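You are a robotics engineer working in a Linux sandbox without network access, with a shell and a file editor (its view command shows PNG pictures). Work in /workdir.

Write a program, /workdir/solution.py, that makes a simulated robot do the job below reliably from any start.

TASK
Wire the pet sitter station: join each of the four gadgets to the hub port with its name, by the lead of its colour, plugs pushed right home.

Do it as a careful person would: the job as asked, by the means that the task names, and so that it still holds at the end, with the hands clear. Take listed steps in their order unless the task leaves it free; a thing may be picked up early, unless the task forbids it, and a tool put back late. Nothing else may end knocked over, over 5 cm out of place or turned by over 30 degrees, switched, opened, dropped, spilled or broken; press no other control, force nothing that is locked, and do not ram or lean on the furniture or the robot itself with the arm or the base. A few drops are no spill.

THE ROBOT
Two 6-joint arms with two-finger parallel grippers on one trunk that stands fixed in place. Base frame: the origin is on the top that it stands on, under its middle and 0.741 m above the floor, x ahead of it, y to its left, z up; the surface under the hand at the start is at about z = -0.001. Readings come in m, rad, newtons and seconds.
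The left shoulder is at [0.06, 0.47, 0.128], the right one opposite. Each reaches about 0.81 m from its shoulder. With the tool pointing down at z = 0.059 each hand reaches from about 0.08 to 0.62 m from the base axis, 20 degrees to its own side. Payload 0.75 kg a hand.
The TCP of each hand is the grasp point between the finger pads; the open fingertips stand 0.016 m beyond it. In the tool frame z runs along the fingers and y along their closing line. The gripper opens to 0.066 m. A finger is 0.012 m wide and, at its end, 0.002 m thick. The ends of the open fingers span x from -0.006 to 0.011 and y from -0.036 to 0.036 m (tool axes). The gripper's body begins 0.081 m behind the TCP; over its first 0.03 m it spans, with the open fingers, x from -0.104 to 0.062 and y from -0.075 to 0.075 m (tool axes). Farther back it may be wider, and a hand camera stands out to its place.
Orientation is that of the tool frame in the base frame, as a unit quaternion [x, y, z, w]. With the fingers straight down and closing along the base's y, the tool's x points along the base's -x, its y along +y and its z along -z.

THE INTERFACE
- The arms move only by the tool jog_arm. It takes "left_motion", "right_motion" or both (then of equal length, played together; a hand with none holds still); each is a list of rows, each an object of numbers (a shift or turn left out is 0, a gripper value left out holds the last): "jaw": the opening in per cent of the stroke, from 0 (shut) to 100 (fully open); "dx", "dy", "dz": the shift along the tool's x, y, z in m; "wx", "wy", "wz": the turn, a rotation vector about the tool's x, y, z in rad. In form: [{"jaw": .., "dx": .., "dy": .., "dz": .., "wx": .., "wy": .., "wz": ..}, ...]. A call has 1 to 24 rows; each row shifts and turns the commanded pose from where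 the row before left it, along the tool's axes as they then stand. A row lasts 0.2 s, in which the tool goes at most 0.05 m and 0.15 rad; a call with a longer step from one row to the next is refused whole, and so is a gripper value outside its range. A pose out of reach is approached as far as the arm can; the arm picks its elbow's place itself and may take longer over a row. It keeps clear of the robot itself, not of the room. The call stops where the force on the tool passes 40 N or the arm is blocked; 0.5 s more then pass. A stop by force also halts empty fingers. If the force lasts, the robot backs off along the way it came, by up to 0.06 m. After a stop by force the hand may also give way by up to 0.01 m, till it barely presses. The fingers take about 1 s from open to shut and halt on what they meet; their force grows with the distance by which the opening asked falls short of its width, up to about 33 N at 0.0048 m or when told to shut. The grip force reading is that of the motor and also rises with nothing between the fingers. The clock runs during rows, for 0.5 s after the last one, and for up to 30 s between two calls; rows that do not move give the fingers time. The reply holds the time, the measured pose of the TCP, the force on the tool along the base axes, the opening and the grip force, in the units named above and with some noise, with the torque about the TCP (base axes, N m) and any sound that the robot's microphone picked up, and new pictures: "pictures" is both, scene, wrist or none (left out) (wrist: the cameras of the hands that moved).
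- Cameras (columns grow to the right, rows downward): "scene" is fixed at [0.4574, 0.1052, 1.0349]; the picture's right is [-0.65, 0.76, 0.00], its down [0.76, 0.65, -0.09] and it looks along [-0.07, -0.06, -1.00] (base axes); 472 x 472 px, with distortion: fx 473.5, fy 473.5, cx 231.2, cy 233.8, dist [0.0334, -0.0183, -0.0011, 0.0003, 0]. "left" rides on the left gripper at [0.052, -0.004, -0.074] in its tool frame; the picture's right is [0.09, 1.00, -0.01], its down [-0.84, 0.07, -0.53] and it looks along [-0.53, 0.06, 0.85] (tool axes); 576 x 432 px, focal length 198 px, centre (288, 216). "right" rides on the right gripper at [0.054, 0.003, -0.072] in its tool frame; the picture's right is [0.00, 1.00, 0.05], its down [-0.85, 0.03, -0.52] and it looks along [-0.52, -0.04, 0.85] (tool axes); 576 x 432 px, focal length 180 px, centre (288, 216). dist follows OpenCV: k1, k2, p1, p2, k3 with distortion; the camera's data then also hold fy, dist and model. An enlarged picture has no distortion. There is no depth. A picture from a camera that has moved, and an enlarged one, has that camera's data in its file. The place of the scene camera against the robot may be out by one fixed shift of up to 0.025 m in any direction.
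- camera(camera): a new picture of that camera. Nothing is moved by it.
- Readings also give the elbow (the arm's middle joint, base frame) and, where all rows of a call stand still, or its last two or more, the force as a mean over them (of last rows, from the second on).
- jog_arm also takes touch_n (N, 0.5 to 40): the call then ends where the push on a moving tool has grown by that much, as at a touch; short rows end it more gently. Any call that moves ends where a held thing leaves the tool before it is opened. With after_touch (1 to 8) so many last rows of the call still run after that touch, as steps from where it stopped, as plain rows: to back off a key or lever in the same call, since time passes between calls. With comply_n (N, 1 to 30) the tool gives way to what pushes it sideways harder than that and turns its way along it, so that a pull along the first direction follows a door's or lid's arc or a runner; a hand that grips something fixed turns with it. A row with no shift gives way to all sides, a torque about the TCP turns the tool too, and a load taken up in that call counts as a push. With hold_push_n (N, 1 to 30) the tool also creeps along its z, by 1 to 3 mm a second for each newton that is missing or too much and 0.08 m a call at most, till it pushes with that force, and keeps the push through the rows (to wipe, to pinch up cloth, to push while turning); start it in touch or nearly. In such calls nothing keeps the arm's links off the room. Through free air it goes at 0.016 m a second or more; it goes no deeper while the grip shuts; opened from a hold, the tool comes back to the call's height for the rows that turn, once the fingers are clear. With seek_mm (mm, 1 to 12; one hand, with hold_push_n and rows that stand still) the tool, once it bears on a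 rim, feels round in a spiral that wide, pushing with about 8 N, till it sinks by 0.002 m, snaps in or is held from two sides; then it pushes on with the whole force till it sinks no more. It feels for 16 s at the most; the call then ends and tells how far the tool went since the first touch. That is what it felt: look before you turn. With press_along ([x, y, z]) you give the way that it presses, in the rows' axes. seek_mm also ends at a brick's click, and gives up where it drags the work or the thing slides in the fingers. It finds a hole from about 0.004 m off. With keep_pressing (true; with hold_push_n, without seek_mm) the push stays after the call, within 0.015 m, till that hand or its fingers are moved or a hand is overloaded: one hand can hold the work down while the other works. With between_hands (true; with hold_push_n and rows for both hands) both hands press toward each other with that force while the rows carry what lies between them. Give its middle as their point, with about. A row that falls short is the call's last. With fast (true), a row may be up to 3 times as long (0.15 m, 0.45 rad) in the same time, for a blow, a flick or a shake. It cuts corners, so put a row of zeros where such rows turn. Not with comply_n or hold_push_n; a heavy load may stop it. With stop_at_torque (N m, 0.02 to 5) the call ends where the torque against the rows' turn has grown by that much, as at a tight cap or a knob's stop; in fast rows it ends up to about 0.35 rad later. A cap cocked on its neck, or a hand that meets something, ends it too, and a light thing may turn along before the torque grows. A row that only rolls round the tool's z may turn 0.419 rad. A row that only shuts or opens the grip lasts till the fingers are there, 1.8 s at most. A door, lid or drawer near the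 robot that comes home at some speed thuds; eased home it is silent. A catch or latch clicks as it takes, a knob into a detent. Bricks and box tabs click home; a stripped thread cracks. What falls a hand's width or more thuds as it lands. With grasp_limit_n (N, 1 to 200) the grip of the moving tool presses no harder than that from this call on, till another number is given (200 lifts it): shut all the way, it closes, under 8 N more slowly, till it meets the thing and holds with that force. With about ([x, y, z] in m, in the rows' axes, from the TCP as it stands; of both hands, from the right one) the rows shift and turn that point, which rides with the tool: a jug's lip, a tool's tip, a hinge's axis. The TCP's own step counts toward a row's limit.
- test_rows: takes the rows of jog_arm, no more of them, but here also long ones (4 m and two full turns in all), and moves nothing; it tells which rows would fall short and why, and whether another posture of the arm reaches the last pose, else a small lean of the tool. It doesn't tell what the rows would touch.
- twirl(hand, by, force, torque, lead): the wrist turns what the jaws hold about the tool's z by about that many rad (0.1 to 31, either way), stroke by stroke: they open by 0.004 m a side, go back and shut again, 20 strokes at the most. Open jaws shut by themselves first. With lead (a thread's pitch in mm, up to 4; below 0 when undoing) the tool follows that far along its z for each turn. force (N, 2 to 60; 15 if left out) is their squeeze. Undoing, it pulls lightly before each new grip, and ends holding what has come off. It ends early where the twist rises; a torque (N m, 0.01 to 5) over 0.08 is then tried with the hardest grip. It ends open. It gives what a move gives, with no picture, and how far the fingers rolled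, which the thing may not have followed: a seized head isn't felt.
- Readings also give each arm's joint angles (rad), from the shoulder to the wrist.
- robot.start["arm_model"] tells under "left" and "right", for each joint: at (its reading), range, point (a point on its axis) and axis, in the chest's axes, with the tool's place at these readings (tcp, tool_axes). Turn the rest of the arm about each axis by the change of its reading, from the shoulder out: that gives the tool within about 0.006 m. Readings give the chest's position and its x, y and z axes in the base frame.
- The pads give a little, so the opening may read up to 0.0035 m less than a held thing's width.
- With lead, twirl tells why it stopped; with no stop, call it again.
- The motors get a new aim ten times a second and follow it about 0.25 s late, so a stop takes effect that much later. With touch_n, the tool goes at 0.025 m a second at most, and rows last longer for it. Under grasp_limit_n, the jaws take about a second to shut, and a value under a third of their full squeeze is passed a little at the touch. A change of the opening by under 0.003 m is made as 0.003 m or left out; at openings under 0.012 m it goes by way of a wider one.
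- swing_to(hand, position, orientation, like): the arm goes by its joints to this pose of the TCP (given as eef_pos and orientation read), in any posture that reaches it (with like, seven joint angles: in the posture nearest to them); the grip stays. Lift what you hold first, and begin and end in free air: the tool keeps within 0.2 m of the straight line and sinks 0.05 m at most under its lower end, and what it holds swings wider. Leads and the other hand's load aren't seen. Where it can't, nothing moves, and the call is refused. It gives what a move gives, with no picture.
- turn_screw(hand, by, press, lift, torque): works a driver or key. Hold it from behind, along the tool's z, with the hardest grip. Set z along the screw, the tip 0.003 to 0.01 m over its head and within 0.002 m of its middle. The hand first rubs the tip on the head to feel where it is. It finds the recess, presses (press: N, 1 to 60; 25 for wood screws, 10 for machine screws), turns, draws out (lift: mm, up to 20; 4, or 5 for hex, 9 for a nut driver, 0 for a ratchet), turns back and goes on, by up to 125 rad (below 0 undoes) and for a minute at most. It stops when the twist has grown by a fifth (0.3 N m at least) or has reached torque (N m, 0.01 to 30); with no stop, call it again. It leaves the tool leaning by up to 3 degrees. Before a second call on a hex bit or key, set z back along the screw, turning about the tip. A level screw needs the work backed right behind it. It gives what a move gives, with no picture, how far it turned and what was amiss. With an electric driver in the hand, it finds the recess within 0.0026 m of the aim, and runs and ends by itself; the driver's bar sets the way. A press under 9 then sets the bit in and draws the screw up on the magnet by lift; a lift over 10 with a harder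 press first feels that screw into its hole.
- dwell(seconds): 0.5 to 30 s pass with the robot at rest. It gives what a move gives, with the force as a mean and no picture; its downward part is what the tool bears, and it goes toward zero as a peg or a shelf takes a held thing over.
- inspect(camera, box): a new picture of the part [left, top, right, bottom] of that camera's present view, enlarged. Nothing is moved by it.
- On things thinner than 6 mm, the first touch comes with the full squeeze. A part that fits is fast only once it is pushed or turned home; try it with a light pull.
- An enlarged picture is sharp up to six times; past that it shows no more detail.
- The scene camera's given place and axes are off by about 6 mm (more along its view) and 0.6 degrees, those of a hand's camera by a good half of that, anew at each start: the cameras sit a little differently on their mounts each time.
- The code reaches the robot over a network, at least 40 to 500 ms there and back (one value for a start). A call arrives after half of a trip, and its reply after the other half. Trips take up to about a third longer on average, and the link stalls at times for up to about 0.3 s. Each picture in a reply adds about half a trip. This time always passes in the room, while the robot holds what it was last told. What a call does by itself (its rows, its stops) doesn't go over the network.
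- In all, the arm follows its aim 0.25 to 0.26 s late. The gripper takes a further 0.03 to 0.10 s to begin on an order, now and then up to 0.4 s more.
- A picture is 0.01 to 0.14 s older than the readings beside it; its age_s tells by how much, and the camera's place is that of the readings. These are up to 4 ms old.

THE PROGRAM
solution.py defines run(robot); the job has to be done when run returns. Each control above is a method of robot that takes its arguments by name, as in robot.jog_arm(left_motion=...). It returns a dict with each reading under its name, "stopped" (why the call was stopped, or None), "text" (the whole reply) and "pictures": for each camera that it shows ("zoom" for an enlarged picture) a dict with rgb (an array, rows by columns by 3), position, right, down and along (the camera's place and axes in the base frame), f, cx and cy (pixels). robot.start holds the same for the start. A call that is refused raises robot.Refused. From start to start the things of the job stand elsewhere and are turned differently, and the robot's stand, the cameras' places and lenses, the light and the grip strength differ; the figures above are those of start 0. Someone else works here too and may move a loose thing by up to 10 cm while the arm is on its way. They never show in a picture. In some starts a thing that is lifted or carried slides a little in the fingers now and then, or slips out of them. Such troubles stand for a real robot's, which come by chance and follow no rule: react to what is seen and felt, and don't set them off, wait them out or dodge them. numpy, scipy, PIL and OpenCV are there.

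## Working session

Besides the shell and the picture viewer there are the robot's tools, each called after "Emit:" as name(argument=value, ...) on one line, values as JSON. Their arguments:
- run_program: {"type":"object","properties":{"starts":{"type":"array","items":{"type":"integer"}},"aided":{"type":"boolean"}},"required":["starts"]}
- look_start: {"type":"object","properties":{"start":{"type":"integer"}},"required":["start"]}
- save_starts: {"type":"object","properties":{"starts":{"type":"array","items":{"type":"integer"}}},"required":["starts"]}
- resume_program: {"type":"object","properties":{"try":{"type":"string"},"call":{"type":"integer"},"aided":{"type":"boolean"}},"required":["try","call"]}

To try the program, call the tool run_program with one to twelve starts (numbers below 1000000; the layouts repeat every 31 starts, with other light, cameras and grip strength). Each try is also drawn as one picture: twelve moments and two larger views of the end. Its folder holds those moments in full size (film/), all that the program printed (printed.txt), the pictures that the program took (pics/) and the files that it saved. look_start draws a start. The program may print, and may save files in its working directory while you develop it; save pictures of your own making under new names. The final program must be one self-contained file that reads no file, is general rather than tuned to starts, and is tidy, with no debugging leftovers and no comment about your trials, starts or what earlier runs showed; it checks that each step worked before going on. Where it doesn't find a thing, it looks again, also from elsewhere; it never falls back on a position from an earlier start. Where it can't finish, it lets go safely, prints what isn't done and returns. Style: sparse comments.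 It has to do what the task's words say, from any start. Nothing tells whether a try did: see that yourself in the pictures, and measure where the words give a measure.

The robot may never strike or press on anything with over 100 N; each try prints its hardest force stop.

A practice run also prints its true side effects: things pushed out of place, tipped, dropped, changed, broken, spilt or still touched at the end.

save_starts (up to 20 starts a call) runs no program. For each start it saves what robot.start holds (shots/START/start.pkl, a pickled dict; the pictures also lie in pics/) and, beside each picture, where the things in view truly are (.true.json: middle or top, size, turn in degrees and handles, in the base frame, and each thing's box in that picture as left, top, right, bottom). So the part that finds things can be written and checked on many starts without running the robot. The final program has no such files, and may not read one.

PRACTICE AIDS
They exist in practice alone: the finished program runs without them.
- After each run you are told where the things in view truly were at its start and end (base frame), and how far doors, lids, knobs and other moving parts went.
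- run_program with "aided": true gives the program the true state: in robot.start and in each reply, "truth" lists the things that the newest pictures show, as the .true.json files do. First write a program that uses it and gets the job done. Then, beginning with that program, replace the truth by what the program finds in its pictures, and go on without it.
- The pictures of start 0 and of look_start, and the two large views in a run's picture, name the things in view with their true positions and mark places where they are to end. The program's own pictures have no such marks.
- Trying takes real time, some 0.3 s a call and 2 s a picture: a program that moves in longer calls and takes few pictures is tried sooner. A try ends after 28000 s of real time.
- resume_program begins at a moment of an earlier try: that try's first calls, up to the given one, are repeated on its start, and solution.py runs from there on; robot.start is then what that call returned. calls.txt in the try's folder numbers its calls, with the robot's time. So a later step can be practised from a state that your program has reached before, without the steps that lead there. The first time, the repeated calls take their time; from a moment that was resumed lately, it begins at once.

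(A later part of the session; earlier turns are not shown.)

```bash
cd /workdir && cat p/7job.py p/rec.py
```

```text
# ---------------------------------------------------------------- the job

class Job:
    ROUNDS = 36
    HOLDING_FORCE = 28
    LOOKING_OPENING = 0.036

    def __init__(self, robot):
        self.scene = Scene(robot)
        self.hands = left, right = [Hand(robot, name) for name in SIDE]
        left.partner, right.partner = right, left
        self.planner = Planner(self.scene, self.hands)
        self.filled = self.planner.filled
        self.held = None

    def height(self, z):
        return self.scene.station[2, 3] + z

    def locate(self, hand, view, y, spread, within):
        """Set the hand's pose right by the marks on the station's face."""
        station = self.scene.station
        seen, quality = fit_face(view, inv(hand.pose @ hand.mount) @ station, self.scene.scale, y, spread, within)
        mark(TS=seen, s=self.scene.scale); was = hand.pose  #DBG
        if quality > 0.65:
            hand.seen_at(station @ inv(seen) @ inv(hand.mount))
        say('#' * bool(quality > 0.65) + 'face %.2f' % quality, six(inv(was) @ hand.pose))  #DBG
        return quality > 0.65

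    def take_bearings(self, hand):
        for y in np.array([0.22, 0.27, 0.16]) * -hand.side:
            hand.travel(self.scene.station @ shift(0.08, y, 0.09) @ turn('x', np.pi), self.height(0.18))
            if self.locate(hand, hand.look(), y, spread_of(12, 3), 35):
                say('bearings', hand.name, hand.offset / MM, six(hand.tilt)[3:])  #DBG
                return hand.park()
        raise Setback(f'the {hand.name} camera does not find the ports')

    def see_plug(self, step, plug, spread, within):
        """Where the lying plug is, as the hand's camera sees it."""
        hand = step.hand
        view = hand.look(apply(plug, box((-15 - within, 45 + within), (-12 - within, 12 + within), (0,)) * MM))
        camera = hand.pose @ hand.mount
        seen, quality = fit_plug(view, inv(camera) @ plug, self.scene.scale, step.colour, spread, within)
        mark(TP=seen, col=step.colour, s=self.scene.scale); say('#' * bool(quality > 0.65) + 'plug %.2f' % quality, six(inv(plug) @ camera @ seen))  #DBG
        if quality < 0.5:
            raise Setback(f'the {step.colour} plug is not where it was')
        middle = camera @ seen @ shift(0.02)
        hand.offset[2] -= middle[2, 3] - plug[2, 3]
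        return shift(*middle[:2, 3], plug[2, 3]) @ turn('z', yaw_of(middle)) @ shift(-0.02)

    def pick(self, step):
        hand, plug = step.hand, self.scene.station @ step.plug
        grasp, width = turn('x', step.take) @ step.grip, WIDTH[step.colour] * MM * self.scene.scale
        _, along, opening = self.planner.way_in(step.plug, step.colour, grasp)
        hand.travel(shift(z=0.04) @ plug @ grasp, self.height(0.17), self.LOOKING_OPENING)
        self.locate(hand, hand.look(), step.plug[1, 3], spread_of(5, 2), 14)
        plug = self.see_plug(step, plug, spread_of((7, 7, 4), (2, 2, 6)), 18)
        hand.move(shift(z=0.02) @ plug @ grasp, 0.007)
        plug = self.see_plug(step, plug, spread_of(3, (2, 2, 4)), 6)
        hand.play([hand.aim], opening)
        hand.run_up(shift(z=0.016) @ plug @ shift(along) @ grasp, (0, 0, 0.008), 0.0012)
        hand.carry_on((0, 0, (plug @ grasp - hand.pose)[2, 3]), 4)
        if along:
            hand.jaws(width + 0.012)
        for _ in range(3):
            error = (inv(plug) @ hand.pose @ inv(grasp) @ shift(0.023))[:3, 3] - (0.023, 0, 0)
            say('#at', error / MM, hand.force)  #DBG
            if (abs(error) < (0.002, 0.003, 0.0015)).all():
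                break
            hand.move(plug @ grasp, 0.005)
        hand.jaws(0)
        self.held = inv(step.grip)
        say('grip in %d/%d width %+.1f' % (along / MM, opening / MM, (hand.opening - width) / MM), error / MM)  #DBG
        if not -0.006 < hand.opening - width < 0.0006:
            hand.look()  #DBG
            self.release(step)
            raise Setback(f'no clean grip on the {step.colour} plug')

    def release(self, step):
        self.held = None
        step.hand.jaws(WIDTH[step.colour] * MM + 0.012)
        step.hand.move(shift(z=0.04) @ step.hand.pose, 0.01)

    def lay_down(self, step):
        hand, goal = step.hand, self.scene.station @ step.spot @ turn('x', step.leave) @ step.grip
        hand.travel(shift(z=0.015) @ goal, self.height(0.1))
        hand.move(goal, 0.005)
        say('laid', six(inv(goal) @ hand.pose), hand.force, '%.1f' % (hand.opening / MM))  #DBG
        self.release(step)

    def steady_station(self, step):
        """The other hand presses the station down, or it would slide away from the plug."""
        hand = step.hand.partner
        pusher = self.scene.port(step.port) @ turn('x', step.leave) @ step.grip
        goal = self.scene.station @ self.planner.hold(hand, pusher, step.port)
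        hand.travel(shift(z=0.02) @ goal, self.height(0.18), 0)
        free = hand.force
        for _ in range(16):
            hand.carry_on((0, 0, -0.005), 1)
            if hand.force[2] - free[2] > 7:
                break
        else:
            raise Setback("the station's top is not where it was")
        for _ in range(3):
            hand.play([hand.aim + hand.strain(0.8 * (hand.force - (0, 0, self.HOLDING_FORCE)))] * 3)
        say('#held down', (hand.pose - goal)[:3, 3] / MM, hand.force)  #DBG

    def see_tip(self, step, within=6):
        """The held plug's tip in the port's frame, from one picture of both."""
        hand, scale, port = step.hand, self.scene.scale, self.scene.station @ self.scene.port(step.port)
        margin = 14 + within
        view = hand.look(np.vstack([apply(port, box((0,), (-margin, margin), (-margin, margin + 7)) * MM),
                                    apply(hand.pose @ self.held, box((0, 44), (-10, 10), (0,)) * MM)]))
        seen, quality = fit_plug(view, inv(hand.mount) @ self.held, scale, step.colour, spread_of((3, 1, 3), (2, 5, 2)), within)
        mark(TP=seen, col=step.colour, s=self.scene.scale)  #DBG
        if quality < 0.45:
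            raise Setback(f'the {step.colour} plug does not show in the fingers')
        self.held = hand.mount @ seen
        view.hide(seen, plug_parts(step.colour, scale), view.per_mm(seen, np.zeros(3)))
        if not self.locate(hand, view, PORTS[step.port][1] * MM * scale, spread_of(within / 3, within / 10), within + 2):
            raise Setback('the port does not show')
        self.tip = inv(port) @ hand.pose @ self.held @ shift(-TIP_LENGTH[step.colour] * MM * scale); self.quality = quality  #DBG
        return apply(inv(port) @ hand.pose @ self.held, (-TIP_LENGTH[step.colour] * MM * scale, 0, 0))

    def facing(self, step, tip):
        """The tool's pose that holds the plug straight, with its tip at that place in the port's frame."""
        plug = self.scene.port(step.port) @ shift(*tip) @ shift(TIP_LENGTH[step.colour] * MM * self.scene.scale)
        return self.scene.station @ plug @ turn('x', step.leave) @ inv(self.held)

    def line_up(self, step, aim):
        """Bring the tip just in front of the hole, aim (y, z) off its middle."""
        hand, axes = step.hand, self.scene.station[:3, :3]
        target = np.r_[0.003, aim]
        hand.move(self.facing(step, np.r_[0.009, aim]), 0.005)
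        tip = self.see_tip(step)
        goal = self.facing(step, target)
        for _ in range(4):
            hand.run_up(goal, 0.006 * axes[:, 0], 0.0005)
            tip = self.see_tip(step)
            say(' line %.2f' % self.quality, six(self.tip), six(step.grip @ self.held), '%.4f' % norm(to_wrist(hand.side, hand.read)))  #DBG
            if norm(tip[1:] - aim) < 0.0006:
                break
            goal = shift(*axes @ (target - tip)) @ hand.pose
        return tip

    def push(self, step, tip):
        """Push ever harder till the plug snaps home. Returns whether it did, and where the tip got to."""
        hand, axes = step.hand, self.scene.station[:3, :3]
        length = TIP_LENGTH[step.colour] * MM * self.scene.scale
        free, line = hand.force, hand.pose[:3, 3]
        hand.carry_on(-(tip[0] + 0.004) * axes[:, 0], 4)
        tip, snapped = self.see_tip(step), False
        trail = ['0:%.1f,%.1f,%.1f' % tuple(tip / MM)]  #DBG
        for force in (4, 7, 10, 13, 16, 19, 22, 25, 28, 30):
            drift = (hand.pose[:3, 3] - line) @ axes
            wanted = free + axes @ np.r_[force, np.clip(1500 * drift[1:], -4, 4)]
            aim = hand.aim + hand.strain(0.9 * (hand.force - wanted))
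            reply = hand.play([(hand.aim + aim) / 2] + [aim] * 4)
            snapped |= 'snap' in str(reply.get('heard'))
            tip = self.see_tip(step)
            trail.append('%d:%.1f,%.1f,%.1f' % (force, *tip / MM) + '*' * snapped)  #DBG
            say('#push', force, six(self.tip), (hand.force - free) @ axes, '%d' % (norm(forward(hand.side, aim)[:3, 3] - hand.read[:3, 3]) / MM), reply.get('heard'))  #DBG
            home = tip[0] + length < (0.002 if snapped else 0.0005 if force >= 25 else -1)
            if home or force >= 13 and tip[0] > -0.002 or norm(tip[1:]) > 0.004:
                break
        say(' push', ' '.join(trail), home)  #DBG
        hand.relax()
        return home, tip

    def plug_in(self, step):
        hand = step.hand
        hand.travel(self.facing(step, (0.025, 0, 0.003)), self.height(0.11))
        self.see_tip(step, 14)
        self.steady_station(step)
        self.see_tip(step)
        for aim in np.array([(0, 0), (0, -1), (0, 1), (0, -2), (0, 2)]) * MM:
            home, tip = self.push(step, self.line_up(step, aim))
            if home:
                self.filled.add(step.port)
                return self.release(step)
            self.withdraw(step)
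            self.see_tip(step)
        raise Setback(f'the {step.colour} plug does not go in')

    def withdraw(self, step):
        hand = step.hand
        tip = apply(inv(self.scene.station) @ hand.pose @ self.held, (-TIP_LENGTH[step.colour] * MM, 0, 0))
        if tip[0] < 0.008:
            hand.move(shift(*(0.01 - tip[0]) * self.scene.station[:3, 0]) @ hand.pose, 0.004)

    def stand_clear(self, step=None):
        """Lay down a plug that is still held and take both hands away."""
        if self.held is not None:
            with suppress(Setback):
                if step.hand.opening > 0.005:
                    step.hand.relax()
                    self.withdraw(step)
                    self.lay_down(self.planner.resting_place(step))
            if self.held is not None:
                with suppress(Setback):
                    self.release(step)
        for hand in (step.hand, step.hand.partner) if step else self.hands:
            for _ in range(3):
                with suppress(Setback):
                    hand.park()
                    break

    def work(self):
        lost = list(self.hands)
        self.stand_clear()
        for _ in range(self.ROUNDS):
            step = None
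            try:
                self.scene.survey(self.filled)
                snapshot(self)  #DBG
                if len(self.filled) == len(PORTS):
                    break
                while lost:
                    self.take_bearings(lost[-1])
                    lost.pop()
                step = self.planner.next_step()
                if step is None:
                    break
                say('==', describe(step))  #DBG
                self.pick(step)
                if step.spot is None:
                    self.plug_in(step)
                else:
                    self.lay_down(step)
            except Setback as setback:
                print(f'Trying again: {setback}.')
                say('!!', setback)  #DBG
                self.planner.setbacks += [step] if step else []
                if len(self.planner.setbacks) > MAXFAIL: break  #DBG
            self.stand_clear(step)

    def report(self):
        missing = [index for index in range(len(PORTS)) if index not in self.filled]
        for index in missing:
            colour, y = PORTS[index]
            print(f"Not done: the {colour} lead is not in the {'hub' if abs(y) < 100 else 'gadget'}'s {LABEL[colour][0]} port.")
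        if not missing:
            print('All four leads are plugged in.')


def run(robot):
    robot = begin(robot)  #DBG
    job = Job(robot)
    robot.hands = job.hands  #DBG
    try:
        job.work()
    finally:
        robot.save()  #DBG
        job.report()
import pickle
np.set_printoptions(precision=1,suppress=True,linewidth=200)
MAXFAIL=5
def six(T): return np.r_[T[:3,3]/MM,rotvec(T)/DEG].round(1)
class Rec:
    def __init__(s,robot): s.r=robot; s.start=robot.start; s.Refused=robot.Refused; s.log=[('start',{},robot.start,None)]; s.hands=[]; s.f=open('log.txt','w'); s.n=0
    def __getattr__(s,n):
        def f(**k):
            r=getattr(s.r,n)(**k); s.log.append((n,k,r,{h.name:dict(aim=h.aim.copy(),mount=h.mount,opening=h.opening,offset=h.offset.copy(),tilt=h.tilt) for h in s.hands}))
            if r.get('heard') and r['heard']!='snap': s.say('SOUND',r['heard'])
            return r
        return f
    def say(s,*a): print('%d'%(len(s.log)-1),*a,file=s.f,flush=True)
    def save(s):
        for n,k,r,_ in s.log[1:]:
            for p in r.get('pictures',{}).values(): p['jpg']=cv2.imencode('.jpg',p.pop('rgb')[...,::-1],[cv2.IMWRITE_JPEG_QUALITY,97])[1]
        pickle.dump(s.log,open('log.pkl','wb'))
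def begin(robot):
    global REC; REC=Rec(robot); return REC
def say(*a): REC.say(*a)
def mark(**k): list(REC.log[-1][2]['pictures'].values())[0].update(k)
def describe(st):
    g=np.argmin(abs(Planner.GRIPS-st.grip).sum((1,2)))
    return 't%d %s%d (%d,%d,%d) '%(REC.log[-1][2].get('time',0),st.colour,st.port,*six(st.plug)[[0,1,5]])+'%s%s%d/%d/%d'%(st.hand.name[0].upper(),'r' if Planner.REVERSE[g] else '',round(Planner.PITCH[g]/DEG),round(st.take/DEG),round(st.leave/DEG))+('' if st.spot is None else ' >(%d,%d,%d)'%tuple(six(st.spot)[[0,1,5]]))
def snapshot(job):
    sc=job.scene; im=np.ascontiguousarray(sc.rgb[...,::-1].astype('u1'))
    for c,P in [(c,P) for c in COLOURS for P in sc.loose[c]]+[(PORTS[i][0],sc.port(i)) for i in job.filled]:
        for part in plug_parts(c,sc.scale): cv2.polylines(im,[cv2.convexHull((apply(P,part)[:,1::-1]*1000+(500,80)).round().astype('i4'))],True,(0,255,255),1)
    cv2.putText(im,str(len(REC.log)-1),(5,25),0,0.9,(255,255,255),2); cv2.imwrite('survey%02d.jpg'%REC.n,im); REC.n+=1
    mark(state=dict(station=sc.station.copy(),scale=sc.scale,camera=sc.camera,loose=dict(sc.loose),cables=dict(sc.cables),filled=set(job.filled)))
    say('#survey q%.2f s%.3f'%(sc.q[0],sc.scale),six(sc.station),sc.scores[-4:])
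```

```bash
cd /workdir && cat p/3vision.py p/4scene.py
```

```text
# ---------------------------------------------------------------- fitting shapes to pictures

class View:
    def __init__(self, picture):
        self.rgb = picture['rgb'].astype(np.float32)
        self.size = np.array(self.rgb.shape[1::-1])
        self.focal = picture['f']
        self.centre = np.array([picture['cx'], picture['cy']]) - 0.5
        u, _, v = np.linalg.svd(np.column_stack([picture['right'], picture['down'], picture['along']]))
        self.pose = shift(*picture['position'])
        self.pose[:3, :3] = u @ v
        self.free = np.ones(self.rgb.shape[:2], np.float32)

    def pixels(self, T, points):
        p = apply(T, points)
        return p[..., :2] / np.maximum(p[..., 2:], MM) * self.focal + self.centre

    def per_mm(self, T, point):
        return self.focal * MM / max(apply(T, point)[2], 0.05)

    def cover(self, T, parts, grow=0):
        mask = np.zeros(self.rgb.shape[:2], np.uint8)
        for part in parts:
            hull = cv2.convexHull(np.clip(self.pixels(T, part), -2e4, 2e4).round().astype(np.int32))
            cv2.fillConvexPoly(mask, hull, 1)
            cv2.polylines(mask, [hull], True, 1, int(2 * grow + 1))
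        return mask

    def hide(self, T, parts, grow):
        self.free = self.free * (1 - self.cover(T, parts, grow))

    def darkness(self):
        return -np.log(cv2.GaussianBlur(self.rgb.mean(2), (0, 0), 0.7) + 25)

    def logarithm(self):
        return np.log(cv2.GaussianBlur(self.rgb, (0, 0), 0.8) + 20)

    def tint(self, colour):
        r, g, b = self.logarithm().transpose(2, 0, 1)
        return {'red': r - g, 'blue': b - r, 'green': 1.5 * (g - r), 'black': -np.max([r, g, b + 0.3], 0)}[colour]

    def trace(self, T, polygons, gap):
        """Points about gap pixels apart along closed polygons, with their normals in the picture."""
        points, normals = [np.zeros((0, 3))], [np.zeros((0, 2))]
        for polygon in polygons:
            loop = np.vstack([polygon, polygon[:1]])
            step = np.diff(self.pixels(T, loop), axis=0)
            length = norm(step, axis=1) + 1e-9
            run = np.r_[0, np.cumsum(length)]
            count = int(np.clip(run[-1] / gap, 4, 1500))
            at = (np.arange(count) + 0.5) * run[-1] / count
            i = np.searchsorted(run, at, 'right') - 1
            t = ((at - run[i]) / length[i])[:, None]
            points.append(loop[i] * (1 - t) + loop[i + 1] * t)
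            normals.append(step[i, ::-1] * (-1, 1) / length[i, None])
        return np.vstack(points), np.vstack(normals)

    def silhouette(self, T, parts, gap):
        hulls = [cv2.convexHull(self.pixels(T, p).astype(np.float32), None, True, False)[:, 0] for p in parts]
        return self.trace(T, [part[hull] for part, hull in zip(parts, hulls)], gap)


def sample(image, uv):
    grid = np.asarray(uv, np.float32).reshape(-1, uv.shape[-2], 2)
    return cv2.remap(image, grid, None, cv2.INTER_LINEAR).reshape(uv.shape[:-1] + image.shape[2:])


def nearest_edges(image, uv, normals, reach):
    """Offset and strength of the best fall in value along each normal (in colour: of any change)."""
    at = np.arange(-np.ceil(reach) - 2, np.ceil(reach) + 2.1)
    profile = sample(image, uv[:, None] + at[:, None] * normals[:, None])
    fall = profile[:, :-2] - profile[:, 2:]
    if fall.ndim == 3:
        fall = norm(fall, axis=2)
    peaks = fall[:, 1:-1] * (fall[:, 1:-1] >= np.maximum(fall[:, :-2], fall[:, 2:]))
    k = np.argmax(peaks / (1 + (at[2:-2] / reach) ** 2), 1)
    i = np.arange(len(k))
    a, b, c = fall[i, k], fall[i, k + 1], fall[i, k + 2]
    return at[k + 2] + np.clip(0.5 * (a - c) / np.minimum(a - 2 * b + c, -1e-9), -1, 1), np.maximum(peaks[i, k], 0)


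def solve(residual, weight, x, rounds=4):
    """Robust least squares; x is in units of its prior spread."""
    unit = np.eye(len(x))
    for _ in range(rounds):
        r = residual(x)
        J = np.column_stack([(residual(x + 1e-3 * e) - r) / 1e-3 for e in unit])
        w = weight / (1 + r * r)
        x = x - np.linalg.solve((J.T * w) @ J + unit, J.T @ (w * r) + x)
    return x


def edge_maps(image, free, shrink, pad):
    """For 16 directions, how clearly the value falls that way at each pixel."""
    gy, gx = np.gradient(cv2.GaussianBlur(image, (0, 0), 0.5 * shrink)[::shrink, ::shrink])
    size = np.hypot(gx, gy) + 1e-6
    maps = []
    for a in np.arange(16) * np.pi / 8:
        m = (np.maximum(-(gx * np.cos(a) + gy * np.sin(a)) / size, 0) ** 4 * np.minimum(size / 0.08, 1)).astype('f4')
        maps.append(np.pad((0.5 * (m + cv2.dilate(m, np.ones((3, 3)))) - 0.2) * free[::shrink, ::shrink], pad))
    return maps


def best_shift(maps, uv, normals, reach):
    """The shift of an outline, within reach, that matches the edge maps (padded by twice that) best."""
    span = 2 * reach + 1
    score = np.zeros((span, span), np.float32)
    ways = np.round(np.arctan2(normals[:, 1], normals[:, 0]) * 8 / np.pi).astype(int) % 16
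    for (u, v), way in zip((np.round(uv).astype(int) + reach).tolist(), ways):
        if 0 <= u <= maps[0].shape[1] - span and 0 <= v <= maps[0].shape[0] - span:
            score += maps[way][v:v + span, u:u + span]
    v, u = np.unravel_index(score.argmax(), score.shape)
    return score[v, u], np.array([u, v]) - reach


def fit(view, image, outline, guess, pivot, spread, within):
    """Pose of a shape in the camera's frame, and the share of its outline that the picture shows there.

    outline(T, gap, fine) gives its points and normals; it is sought up to within mm from the guess.
    """
    per_mm = view.per_mm(guess, pivot)

    def pose(x):
        return nudge(guess, x * spread, pivot)

    def refine(x):
        for reach in np.maximum(np.array([1.8, 1.0, 0.7, 0.5]) * per_mm, 1.5):
            points, normals = outline(pose(x), max(0.5 * per_mm, 1.5), per_mm > 4 or reach < max(1.5 * per_mm, 1.6))
            uv = view.pixels(pose(x), points)
            seen = sample(view.free, uv) > 0.99 if len(uv) else np.zeros(0, bool)
            if seen.sum() < 25:
                return 0.0, x
            points, normals, uv = points[seen], normals[seen], uv[seen]
            offset, strength = nearest_edges(image, uv, normals, reach)
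            weight = np.minimum(strength / 0.15, 1) ** 2
            x = solve(lambda y: (((view.pixels(pose(y), points) - uv) * normals).sum(1) - offset) / (0.35 * reach),
                      0.3 * weight, x, 3)
        return np.mean(weight * (abs(offset) < 0.6 * reach)), x

    quality, best = refine(np.zeros(6))
    points, normals = outline(guess, 1.5 * per_mm, per_mm > 4)
    if quality > 0.85 or not len(points):
        return pose(best), quality
    shrink = max(1, int(per_mm / 1.7))
    reach = int(within * per_mm / shrink) + 1
    maps = edge_maps(image, view.free, shrink, 2 * reach)
    trials = []
    for x in np.random.default_rng(0).normal(size=(30 + 10 * int(within), 6)) * (0.9, 0.3, 0.9, 0.9, 0.6, 0.9):
        uv = view.pixels(pose(x), points)
        score, offset = best_shift(maps, uv / shrink, normals, reach)
        trials.append((score, uv + offset * shrink))
    for _, uv in sorted(trials, key=lambda trial: -trial[0])[:6]:
        weight = 100 * np.repeat(sample(view.free, uv), 2)
        found = refine(solve(lambda y: (view.pixels(pose(y), points) - uv).ravel() / (20 * per_mm), weight, np.zeros(6)))
        if found[0] > quality:
            quality, best = found
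        if quality > 0.85:
            break
    return pose(best), quality


def fit_face(view, guess, scale, y, spread, within):
    """The station's pose from the marks on its face around y."""
    def outline(T, gap, fine):
        marks = []
        for colour, at in PORTS:
            middle = np.array([0, at, PORT_Z]) * MM * scale
            inside = np.abs(view.pixels(T, middle) - view.size / 2) < view.size / 2 + 25 * view.per_mm(T, middle)
            if inside.all() and apply(T, middle)[2] > 0.05:
                marks += port_marks(colour, at, scale, fine and view.per_mm(T, middle) > 1.5)
        return view.trace(T, marks, gap)
    return fit(view, view.darkness(), outline, guess, np.array([0, y, 0.04]), spread, within)


def fit_plug(view, guess, scale, colour, spread, within):
    body, boot, _ = plug_parts(colour, scale)

    def outline(T, gap, fine):
        found = []
        for part, other in ((body, boot), (boot, body)):
            points, normals = view.silhouette(T, [part], gap)
            outer = sample(view.cover(T, [other], 1), view.pixels(T, points)) == 0
            outer &= points[:, 0] < 41 * MM * scale
            found.append((points[outer], normals[outer]))
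        return [np.vstack(column) for column in zip(*found)]
    return fit(view, view.tint(colour), outline, guess, np.array([0.015, 0, 0]), spread, within)


def fit_mount(view, mount, opening):
    """The hand camera's pose on the tool, set right by where it sees the fingers."""
    image, T = view.darkness(), inv(mount)
    points, normals = view.silhouette(T, finger_parts(opening)[:2], 2)
    points, normals = points[points[:, 2] > -0.02], normals[points[:, 2] > -0.02]
    offsets = np.column_stack(combinations(*[np.arange(-10, 11)] * 3)) * MM
    uv = view.pixels(T, points[None, ::2] - offsets[:, None])
    contrast = sample(image, uv - 2 * normals[::2]) - sample(image, uv + 2 * normals[::2])
    x = offsets[np.minimum(contrast, 0.6).mean(1).argmax()] / 0.004
    for reach in (4, 2, 2):
        uv = view.pixels(T, points - 0.004 * x)
        offset, strength = nearest_edges(image, uv, normals, reach)
        x = solve(lambda y: (((view.pixels(T, points - 0.004 * y) - uv) * normals).sum(1) - offset) / 0.4,
                  strength > 0.1, x)
    return shift(*0.004 * x) @ mount


def spread_of(mm, degrees):
    return np.r_[np.ones(3) * mm * MM, np.ones(3) * degrees * DEG]


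# ---------------------------------------------------------------- the work as the scene camera shows it

class Setback(Exception):
    """A step did not work."""


def plan_view(view, T, image, xs, ys, z):
    """What an image shows on a level plane: rows along xs, columns along ys."""
    grid = np.stack(np.broadcast_arrays(xs[:, None], ys[None], z), -1)
    return sample(image, view.pixels(T, grid))


def lead_colours(rgb, ground):
    """How surely, from 0 to 1, each pixel has each lead's colour, given the colour of the board."""
    r, g, b = np.moveaxis(np.log((rgb + 8) / (ground + 8)), -1, 0)
    hues = {'red': (r - g - 0.3) / 0.4, 'blue': np.minimum((b - r - 0.35) / 0.4, (b - g - 0.1) / 0.2),
            'green': np.minimum((g - r - 0.15) / 0.25, (g - b + 0.05) / 0.15)}
    hues = {colour: np.clip(value, 0, 1) for colour, value in hues.items()}
    hues['black'] = np.clip((-r - 0.5) / 0.35, 0, 1) * np.clip((b - r + 0.15) / 0.15, 0, 1)
    hues['black'] *= np.clip(1 - 2 * np.maximum(hues['red'], np.maximum(hues['green'], hues['blue'] - 0.4)), 0, 1)
    return {colour: value.astype(np.float32) for colour, value in hues.items()}


class Scene:
    """Knows the station's pose and size; loose plugs and cables are given in the station's frame."""
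    XS, YS = np.arange(-80, 300) * MM, np.arange(-500, 500) * MM

    def __init__(self, robot):
        self.robot = robot
        self.lens = View(robot.start['pictures']['scene'])
        self.camera = self.lens.pose
        self.station, self.scale, self.calibrated = None, 0.97, False
        self.views, self.loose, self.cables = [], {}, {}

    def port(self, index):
        return shift(-0.7 * MM, PORTS[index][1] * MM * self.scale, PORT_Z * MM * self.scale)

    def zoom(self, box):
        return View(self.robot.inspect(camera='scene', box=[int(edge) for edge in box])['pictures']['zoom'])

    def tile(self, ys):
        uv = self.lens.pixels(inv(self.camera) @ self.station, box((-0.11, 0.26), ys, (0.03,)))
        side = min(np.ptp(uv, axis=0).max(), self.lens.size.min())
        low = np.clip((uv.min(0) + uv.max(0) - side) / 2, 0, self.lens.size - side)
        return self.zoom(np.r_[low, low + side])

    def drawing_order(self, T):
        eye = inv(T)[:2, 3] / MM
        return sorted(range(len(SOLIDS)), key=lambda i: (i > 0, -abs(SOLIDS[i][1] - eye[1]), SOLIDS[i][4]))

    def find_station(self):
        """A rough pose, from matching a drawing of the station to the whole view."""
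        view = self.zoom((0, 0, *self.lens.size))
        step, middle = 0.004, shift(0.35, 0.05, 0.004)

        def flat(rgb, frame, xs, ys):
            logs = np.log(cv2.GaussianBlur(rgb, (0, 0), 1.5) + 20)
            return plan_view(view, inv(self.camera) @ frame, 2.5 * logs - 1.5 * logs.mean(2, keepdims=True),
                             np.arange(*xs) * step, np.arange(*ys) * step, 0.06)

        matches = []
        scales = [self.scale] if self.calibrated else [0.91, 0.97, 1.03]
        for scale, yaw in itertools.product(scales, np.arange(-24, 25, 2) * DEG):
            frame = middle @ turn('z', yaw)
            T, parts = inv(self.camera) @ frame, station_parts(scale)
            drawing = np.full_like(view.rgb, BOARD_COLOUR)
            for i in self.drawing_order(T):
                drawing[view.cover(T, [parts[i]]) > 0] = SOLIDS[i][-1]
            score = cv2.matchTemplate(flat(view.rgb, frame, (-93, 76), (-155, 155)),
                                      flat(drawing, frame, (-23, 6), (-85, 85)), cv2.TM_CCOEFF_NORMED)
            place = (np.array(np.unravel_index(score.argmax(), score.shape)) - 70) * step
            matches.append((score.max(), frame @ shift(*place), scale))
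        score, station, scale = max(matches, key=lambda match: match[0])
        if score < 0.4:
            raise Setback('the station is not in view')
        self.station, self.scale = station, scale

    def station_outline(self, view, T, scale):
        parts, order = station_parts(scale), self.drawing_order(T)
        found = []
        for rank, i in enumerate(order):
            if SOLIDS[i][6] < 10:
                points, normals = view.silhouette(T, [parts[i]], 3)
                front = view.cover(T, [parts[j] for j in order[rank + 1:]], 3)
                seen = sample(front, view.pixels(T, points)) == 0
                found.append((points[seen], normals[seen]))
        return [np.vstack(column) for column in zip(*found)]

    def fit_station(self):
        """Refine the station's pose on its edges; until calibrated, also its size and the camera's lean."""
        spread = np.r_[0.02, 0.02, 0.05, np.array([0.05, 0.01]) * (not self.calibrated)]
        last = self.station

        def state(x):
            x = x * spread
            return inv(self.camera) @ last @ turn('x', x[4]), shift(x[0], x[1]) @ turn('z', x[2]), self.scale + x[3]

        x = np.zeros(5)
        images = [view.logarithm() for view in self.views]
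        for reach in (16, 10, 6, 4, 3, 3):
            (camera, station, scale), edges, weights, hits = state(x), [], [], []
            for view, image in zip(self.views, images):
                points, normals = self.station_outline(view, camera @ station, scale)
                uv = view.pixels(camera @ station, points)
                offset, strength = nearest_edges(image, uv, normals, reach)
                inside = (abs(uv - view.size / 2) < view.size / 2 - reach - 5).all(1)
                weights.append(inside * np.minimum(strength / 0.15, 1) ** 2)
                hits.append((weights[-1] * (abs(offset) < 2))[inside])
                edges.append((view, points / scale, uv + offset[:, None] * normals, normals))

            def residual(y):
                camera, station, scale = state(y)
                return np.concatenate([((view.pixels(camera @ station, points * scale) - uv) * normals).sum(1)
                                       for view, points, uv, normals in edges]) / (0.35 * reach)

            x = solve(residual, 0.3 * np.concatenate(weights), x)
        if np.concatenate(hits).mean() < 0.62:
            return False
        camera, station, self.scale = state(x)
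        self.camera, self.station = last @ inv(camera), last @ station
        self.q = np.concatenate(hits).mean(), x * spread  #DBG
        return True

    def calibrate(self):
        """The board's size is fixed, so how large it looks gives the camera's distance and the station's size."""
        T, ratios = inv(self.camera) @ self.station, np.arange(0.9, 1.1, 0.002)
        scores = np.zeros(len(ratios))
        for view in self.views:
            image = view.logarithm()
            for k, ratio in enumerate(ratios):
                rim = (rounded(*BOARD_SIZE, 12) + (120, 0)) * ratio + (SOLIDS[0][0] * self.scale, 0)
                points, normals = view.trace(T, [loft(2, (0, rim)) * MM], 4)
                uv = view.pixels(T, points)
                inside = (abs(uv - view.size / 2) < view.size / 2 - 6).all(1) & (points[:, 0] > 0)
                contrast = norm(sample(image, uv - 2 * normals) - sample(image, uv + 2 * normals), axis=1)
                scores[k] += np.sqrt(contrast[inside]).sum()
        ratio = ratios[np.convolve(scores, np.bartlett(9), 'same').argmax()]
        middle = self.camera[:3, 3] + (self.station[:3, 3] - self.camera[:3, 3]) / ratio
        self.camera = shift(z=self.station[2, 3] - middle[2]) @ self.camera
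        self.station[:2, 3] = middle[:2]
        self.scale, self.calibrated = self.scale / ratio, True

    def survey(self, filled):
        """Find the station, the loose plugs and the cables; filled lists the ports that hold a plug."""
        for afresh in (self.station is None, True):
            if afresh:
                self.find_station()
            self.views = [self.tile(ys) for ys in ((-0.47, -0.12), (-0.17, 0.17), (0.12, 0.47))]
            if self.fit_station():
                break
        else:
            raise Setback('the station does not show clearly')
        if not self.calibrated:
            self.calibrate()
        hues = self.colour_maps(filled)
        for colour in COLOURS:
            wanted = 2 - sum(PORTS[index][0] == colour for index in filled)
            self.loose[colour] = self.find_plugs(hues[colour], colour, wanted)
            rows, columns = np.nonzero(hues[colour][::2, ::2] > 0.6)
            self.cables[colour] = np.c_[self.XS[2 * rows], self.YS[2 * columns]]

    def colour_maps(self, filled):
        T = inv(self.camera) @ self.station
        total, weight = 0, 1e-6
        for view in self.views:
            hidden = view.cover(T, station_parts(self.scale), 3)
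            for index in filled:
                hidden |= view.cover(T @ self.port(index), plug_parts(PORTS[index][0], self.scale), 3)
            central = np.outer(*[np.bartlett(n) ** 2 for n in hidden.shape]).astype(np.float32)
            share = plan_view(view, T, central * (1 - hidden), self.XS, self.YS, 0.007)[..., None]
            total, weight = total + share * plan_view(view, T, view.rgb, self.XS, self.YS, 0.007), weight + share
        rgb, seen = total / weight, weight[..., 0] > 1e-4
        ground = np.median(rgb[110:300, 120:-120][seen[110:300, 120:-120]], axis=0)
        rgb[~seen] = ground
        self.rgb = rgb  #DBG
        return {colour: cv2.morphologyEx(hue, cv2.MORPH_TOPHAT, np.ones((41, 41)))
                for colour, hue in lead_colours(rgb, ground).items()}

    def find_plugs(self, hue, colour, wanted):
        T = inv(self.camera) @ self.station
        dx, dy = np.mgrid[-20:21, -20:21] * 2 / self.scale
        small = cv2.blur(hue, (3, 3))[::2, ::2]
        yaws, scores = np.arange(0, 360, 10) * DEG, []
        for yaw in yaws:
            x, y = dx * np.cos(yaw) + dy * np.sin(yaw) + 15, abs(dy * np.cos(yaw) - dx * np.sin(yaw))
            edge = np.interp(x, (-1, 0, 30, 31, 42, 50, 51), (-4, WIDTH[colour] / 2, WIDTH[colour] / 2, 4.2, 2.7, 2, 0))
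            inner, outer = y < edge, (y > edge + 3) & (y < 18) & (x > -12) & (x < 46)
            scores.append(cv2.filter2D(small, -1, (inner / inner.sum() - outer / outer.sum()).astype(np.float32),
                                       borderType=cv2.BORDER_CONSTANT))
        scores, found = np.array(scores), []
        while wanted and len(found) < wanted + 2 and scores.max() > 0.42:
            k, row, column = np.unravel_index(scores.argmax(), scores.shape)
            guess = shift(self.XS[2 * row], self.YS[2 * column], 7 * MM * self.scale) @ turn('z', yaws[k]) @ shift(-0.015)
            view = min(self.views, key=lambda v: abs(v.pixels(T, guess[:3, 3]) - v.size / 2).max())
            seen, quality = fit_plug(view, T @ guess, self.scale, colour, spread_of((3, 3, 0), (0, 0, 8)), 4)
            found.append((scores[k, row, column] + quality, inv(T) @ seen))
            scores[:, max(row - 6, 0):row + 7, max(column - 6, 0):column + 7] = 0
        plugs = []
        for score, plug in sorted(found, key=lambda item: -item[0]):
            middle = apply(plug, (0.015, 0, 0))
            apart = all((abs(apply(inv(other), middle) - (0.018, 0, 0)) > (0.028, 0.011, 1)).any() for other in plugs)
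            if score > 1.05 and apart:
                plugs.append(plug)
        self.scores = getattr(self, 'scores', []) + [sorted([round(float(f[0]), 2) for f in found])[::-1]]  #DBG
        return plugs[:wanted]
```

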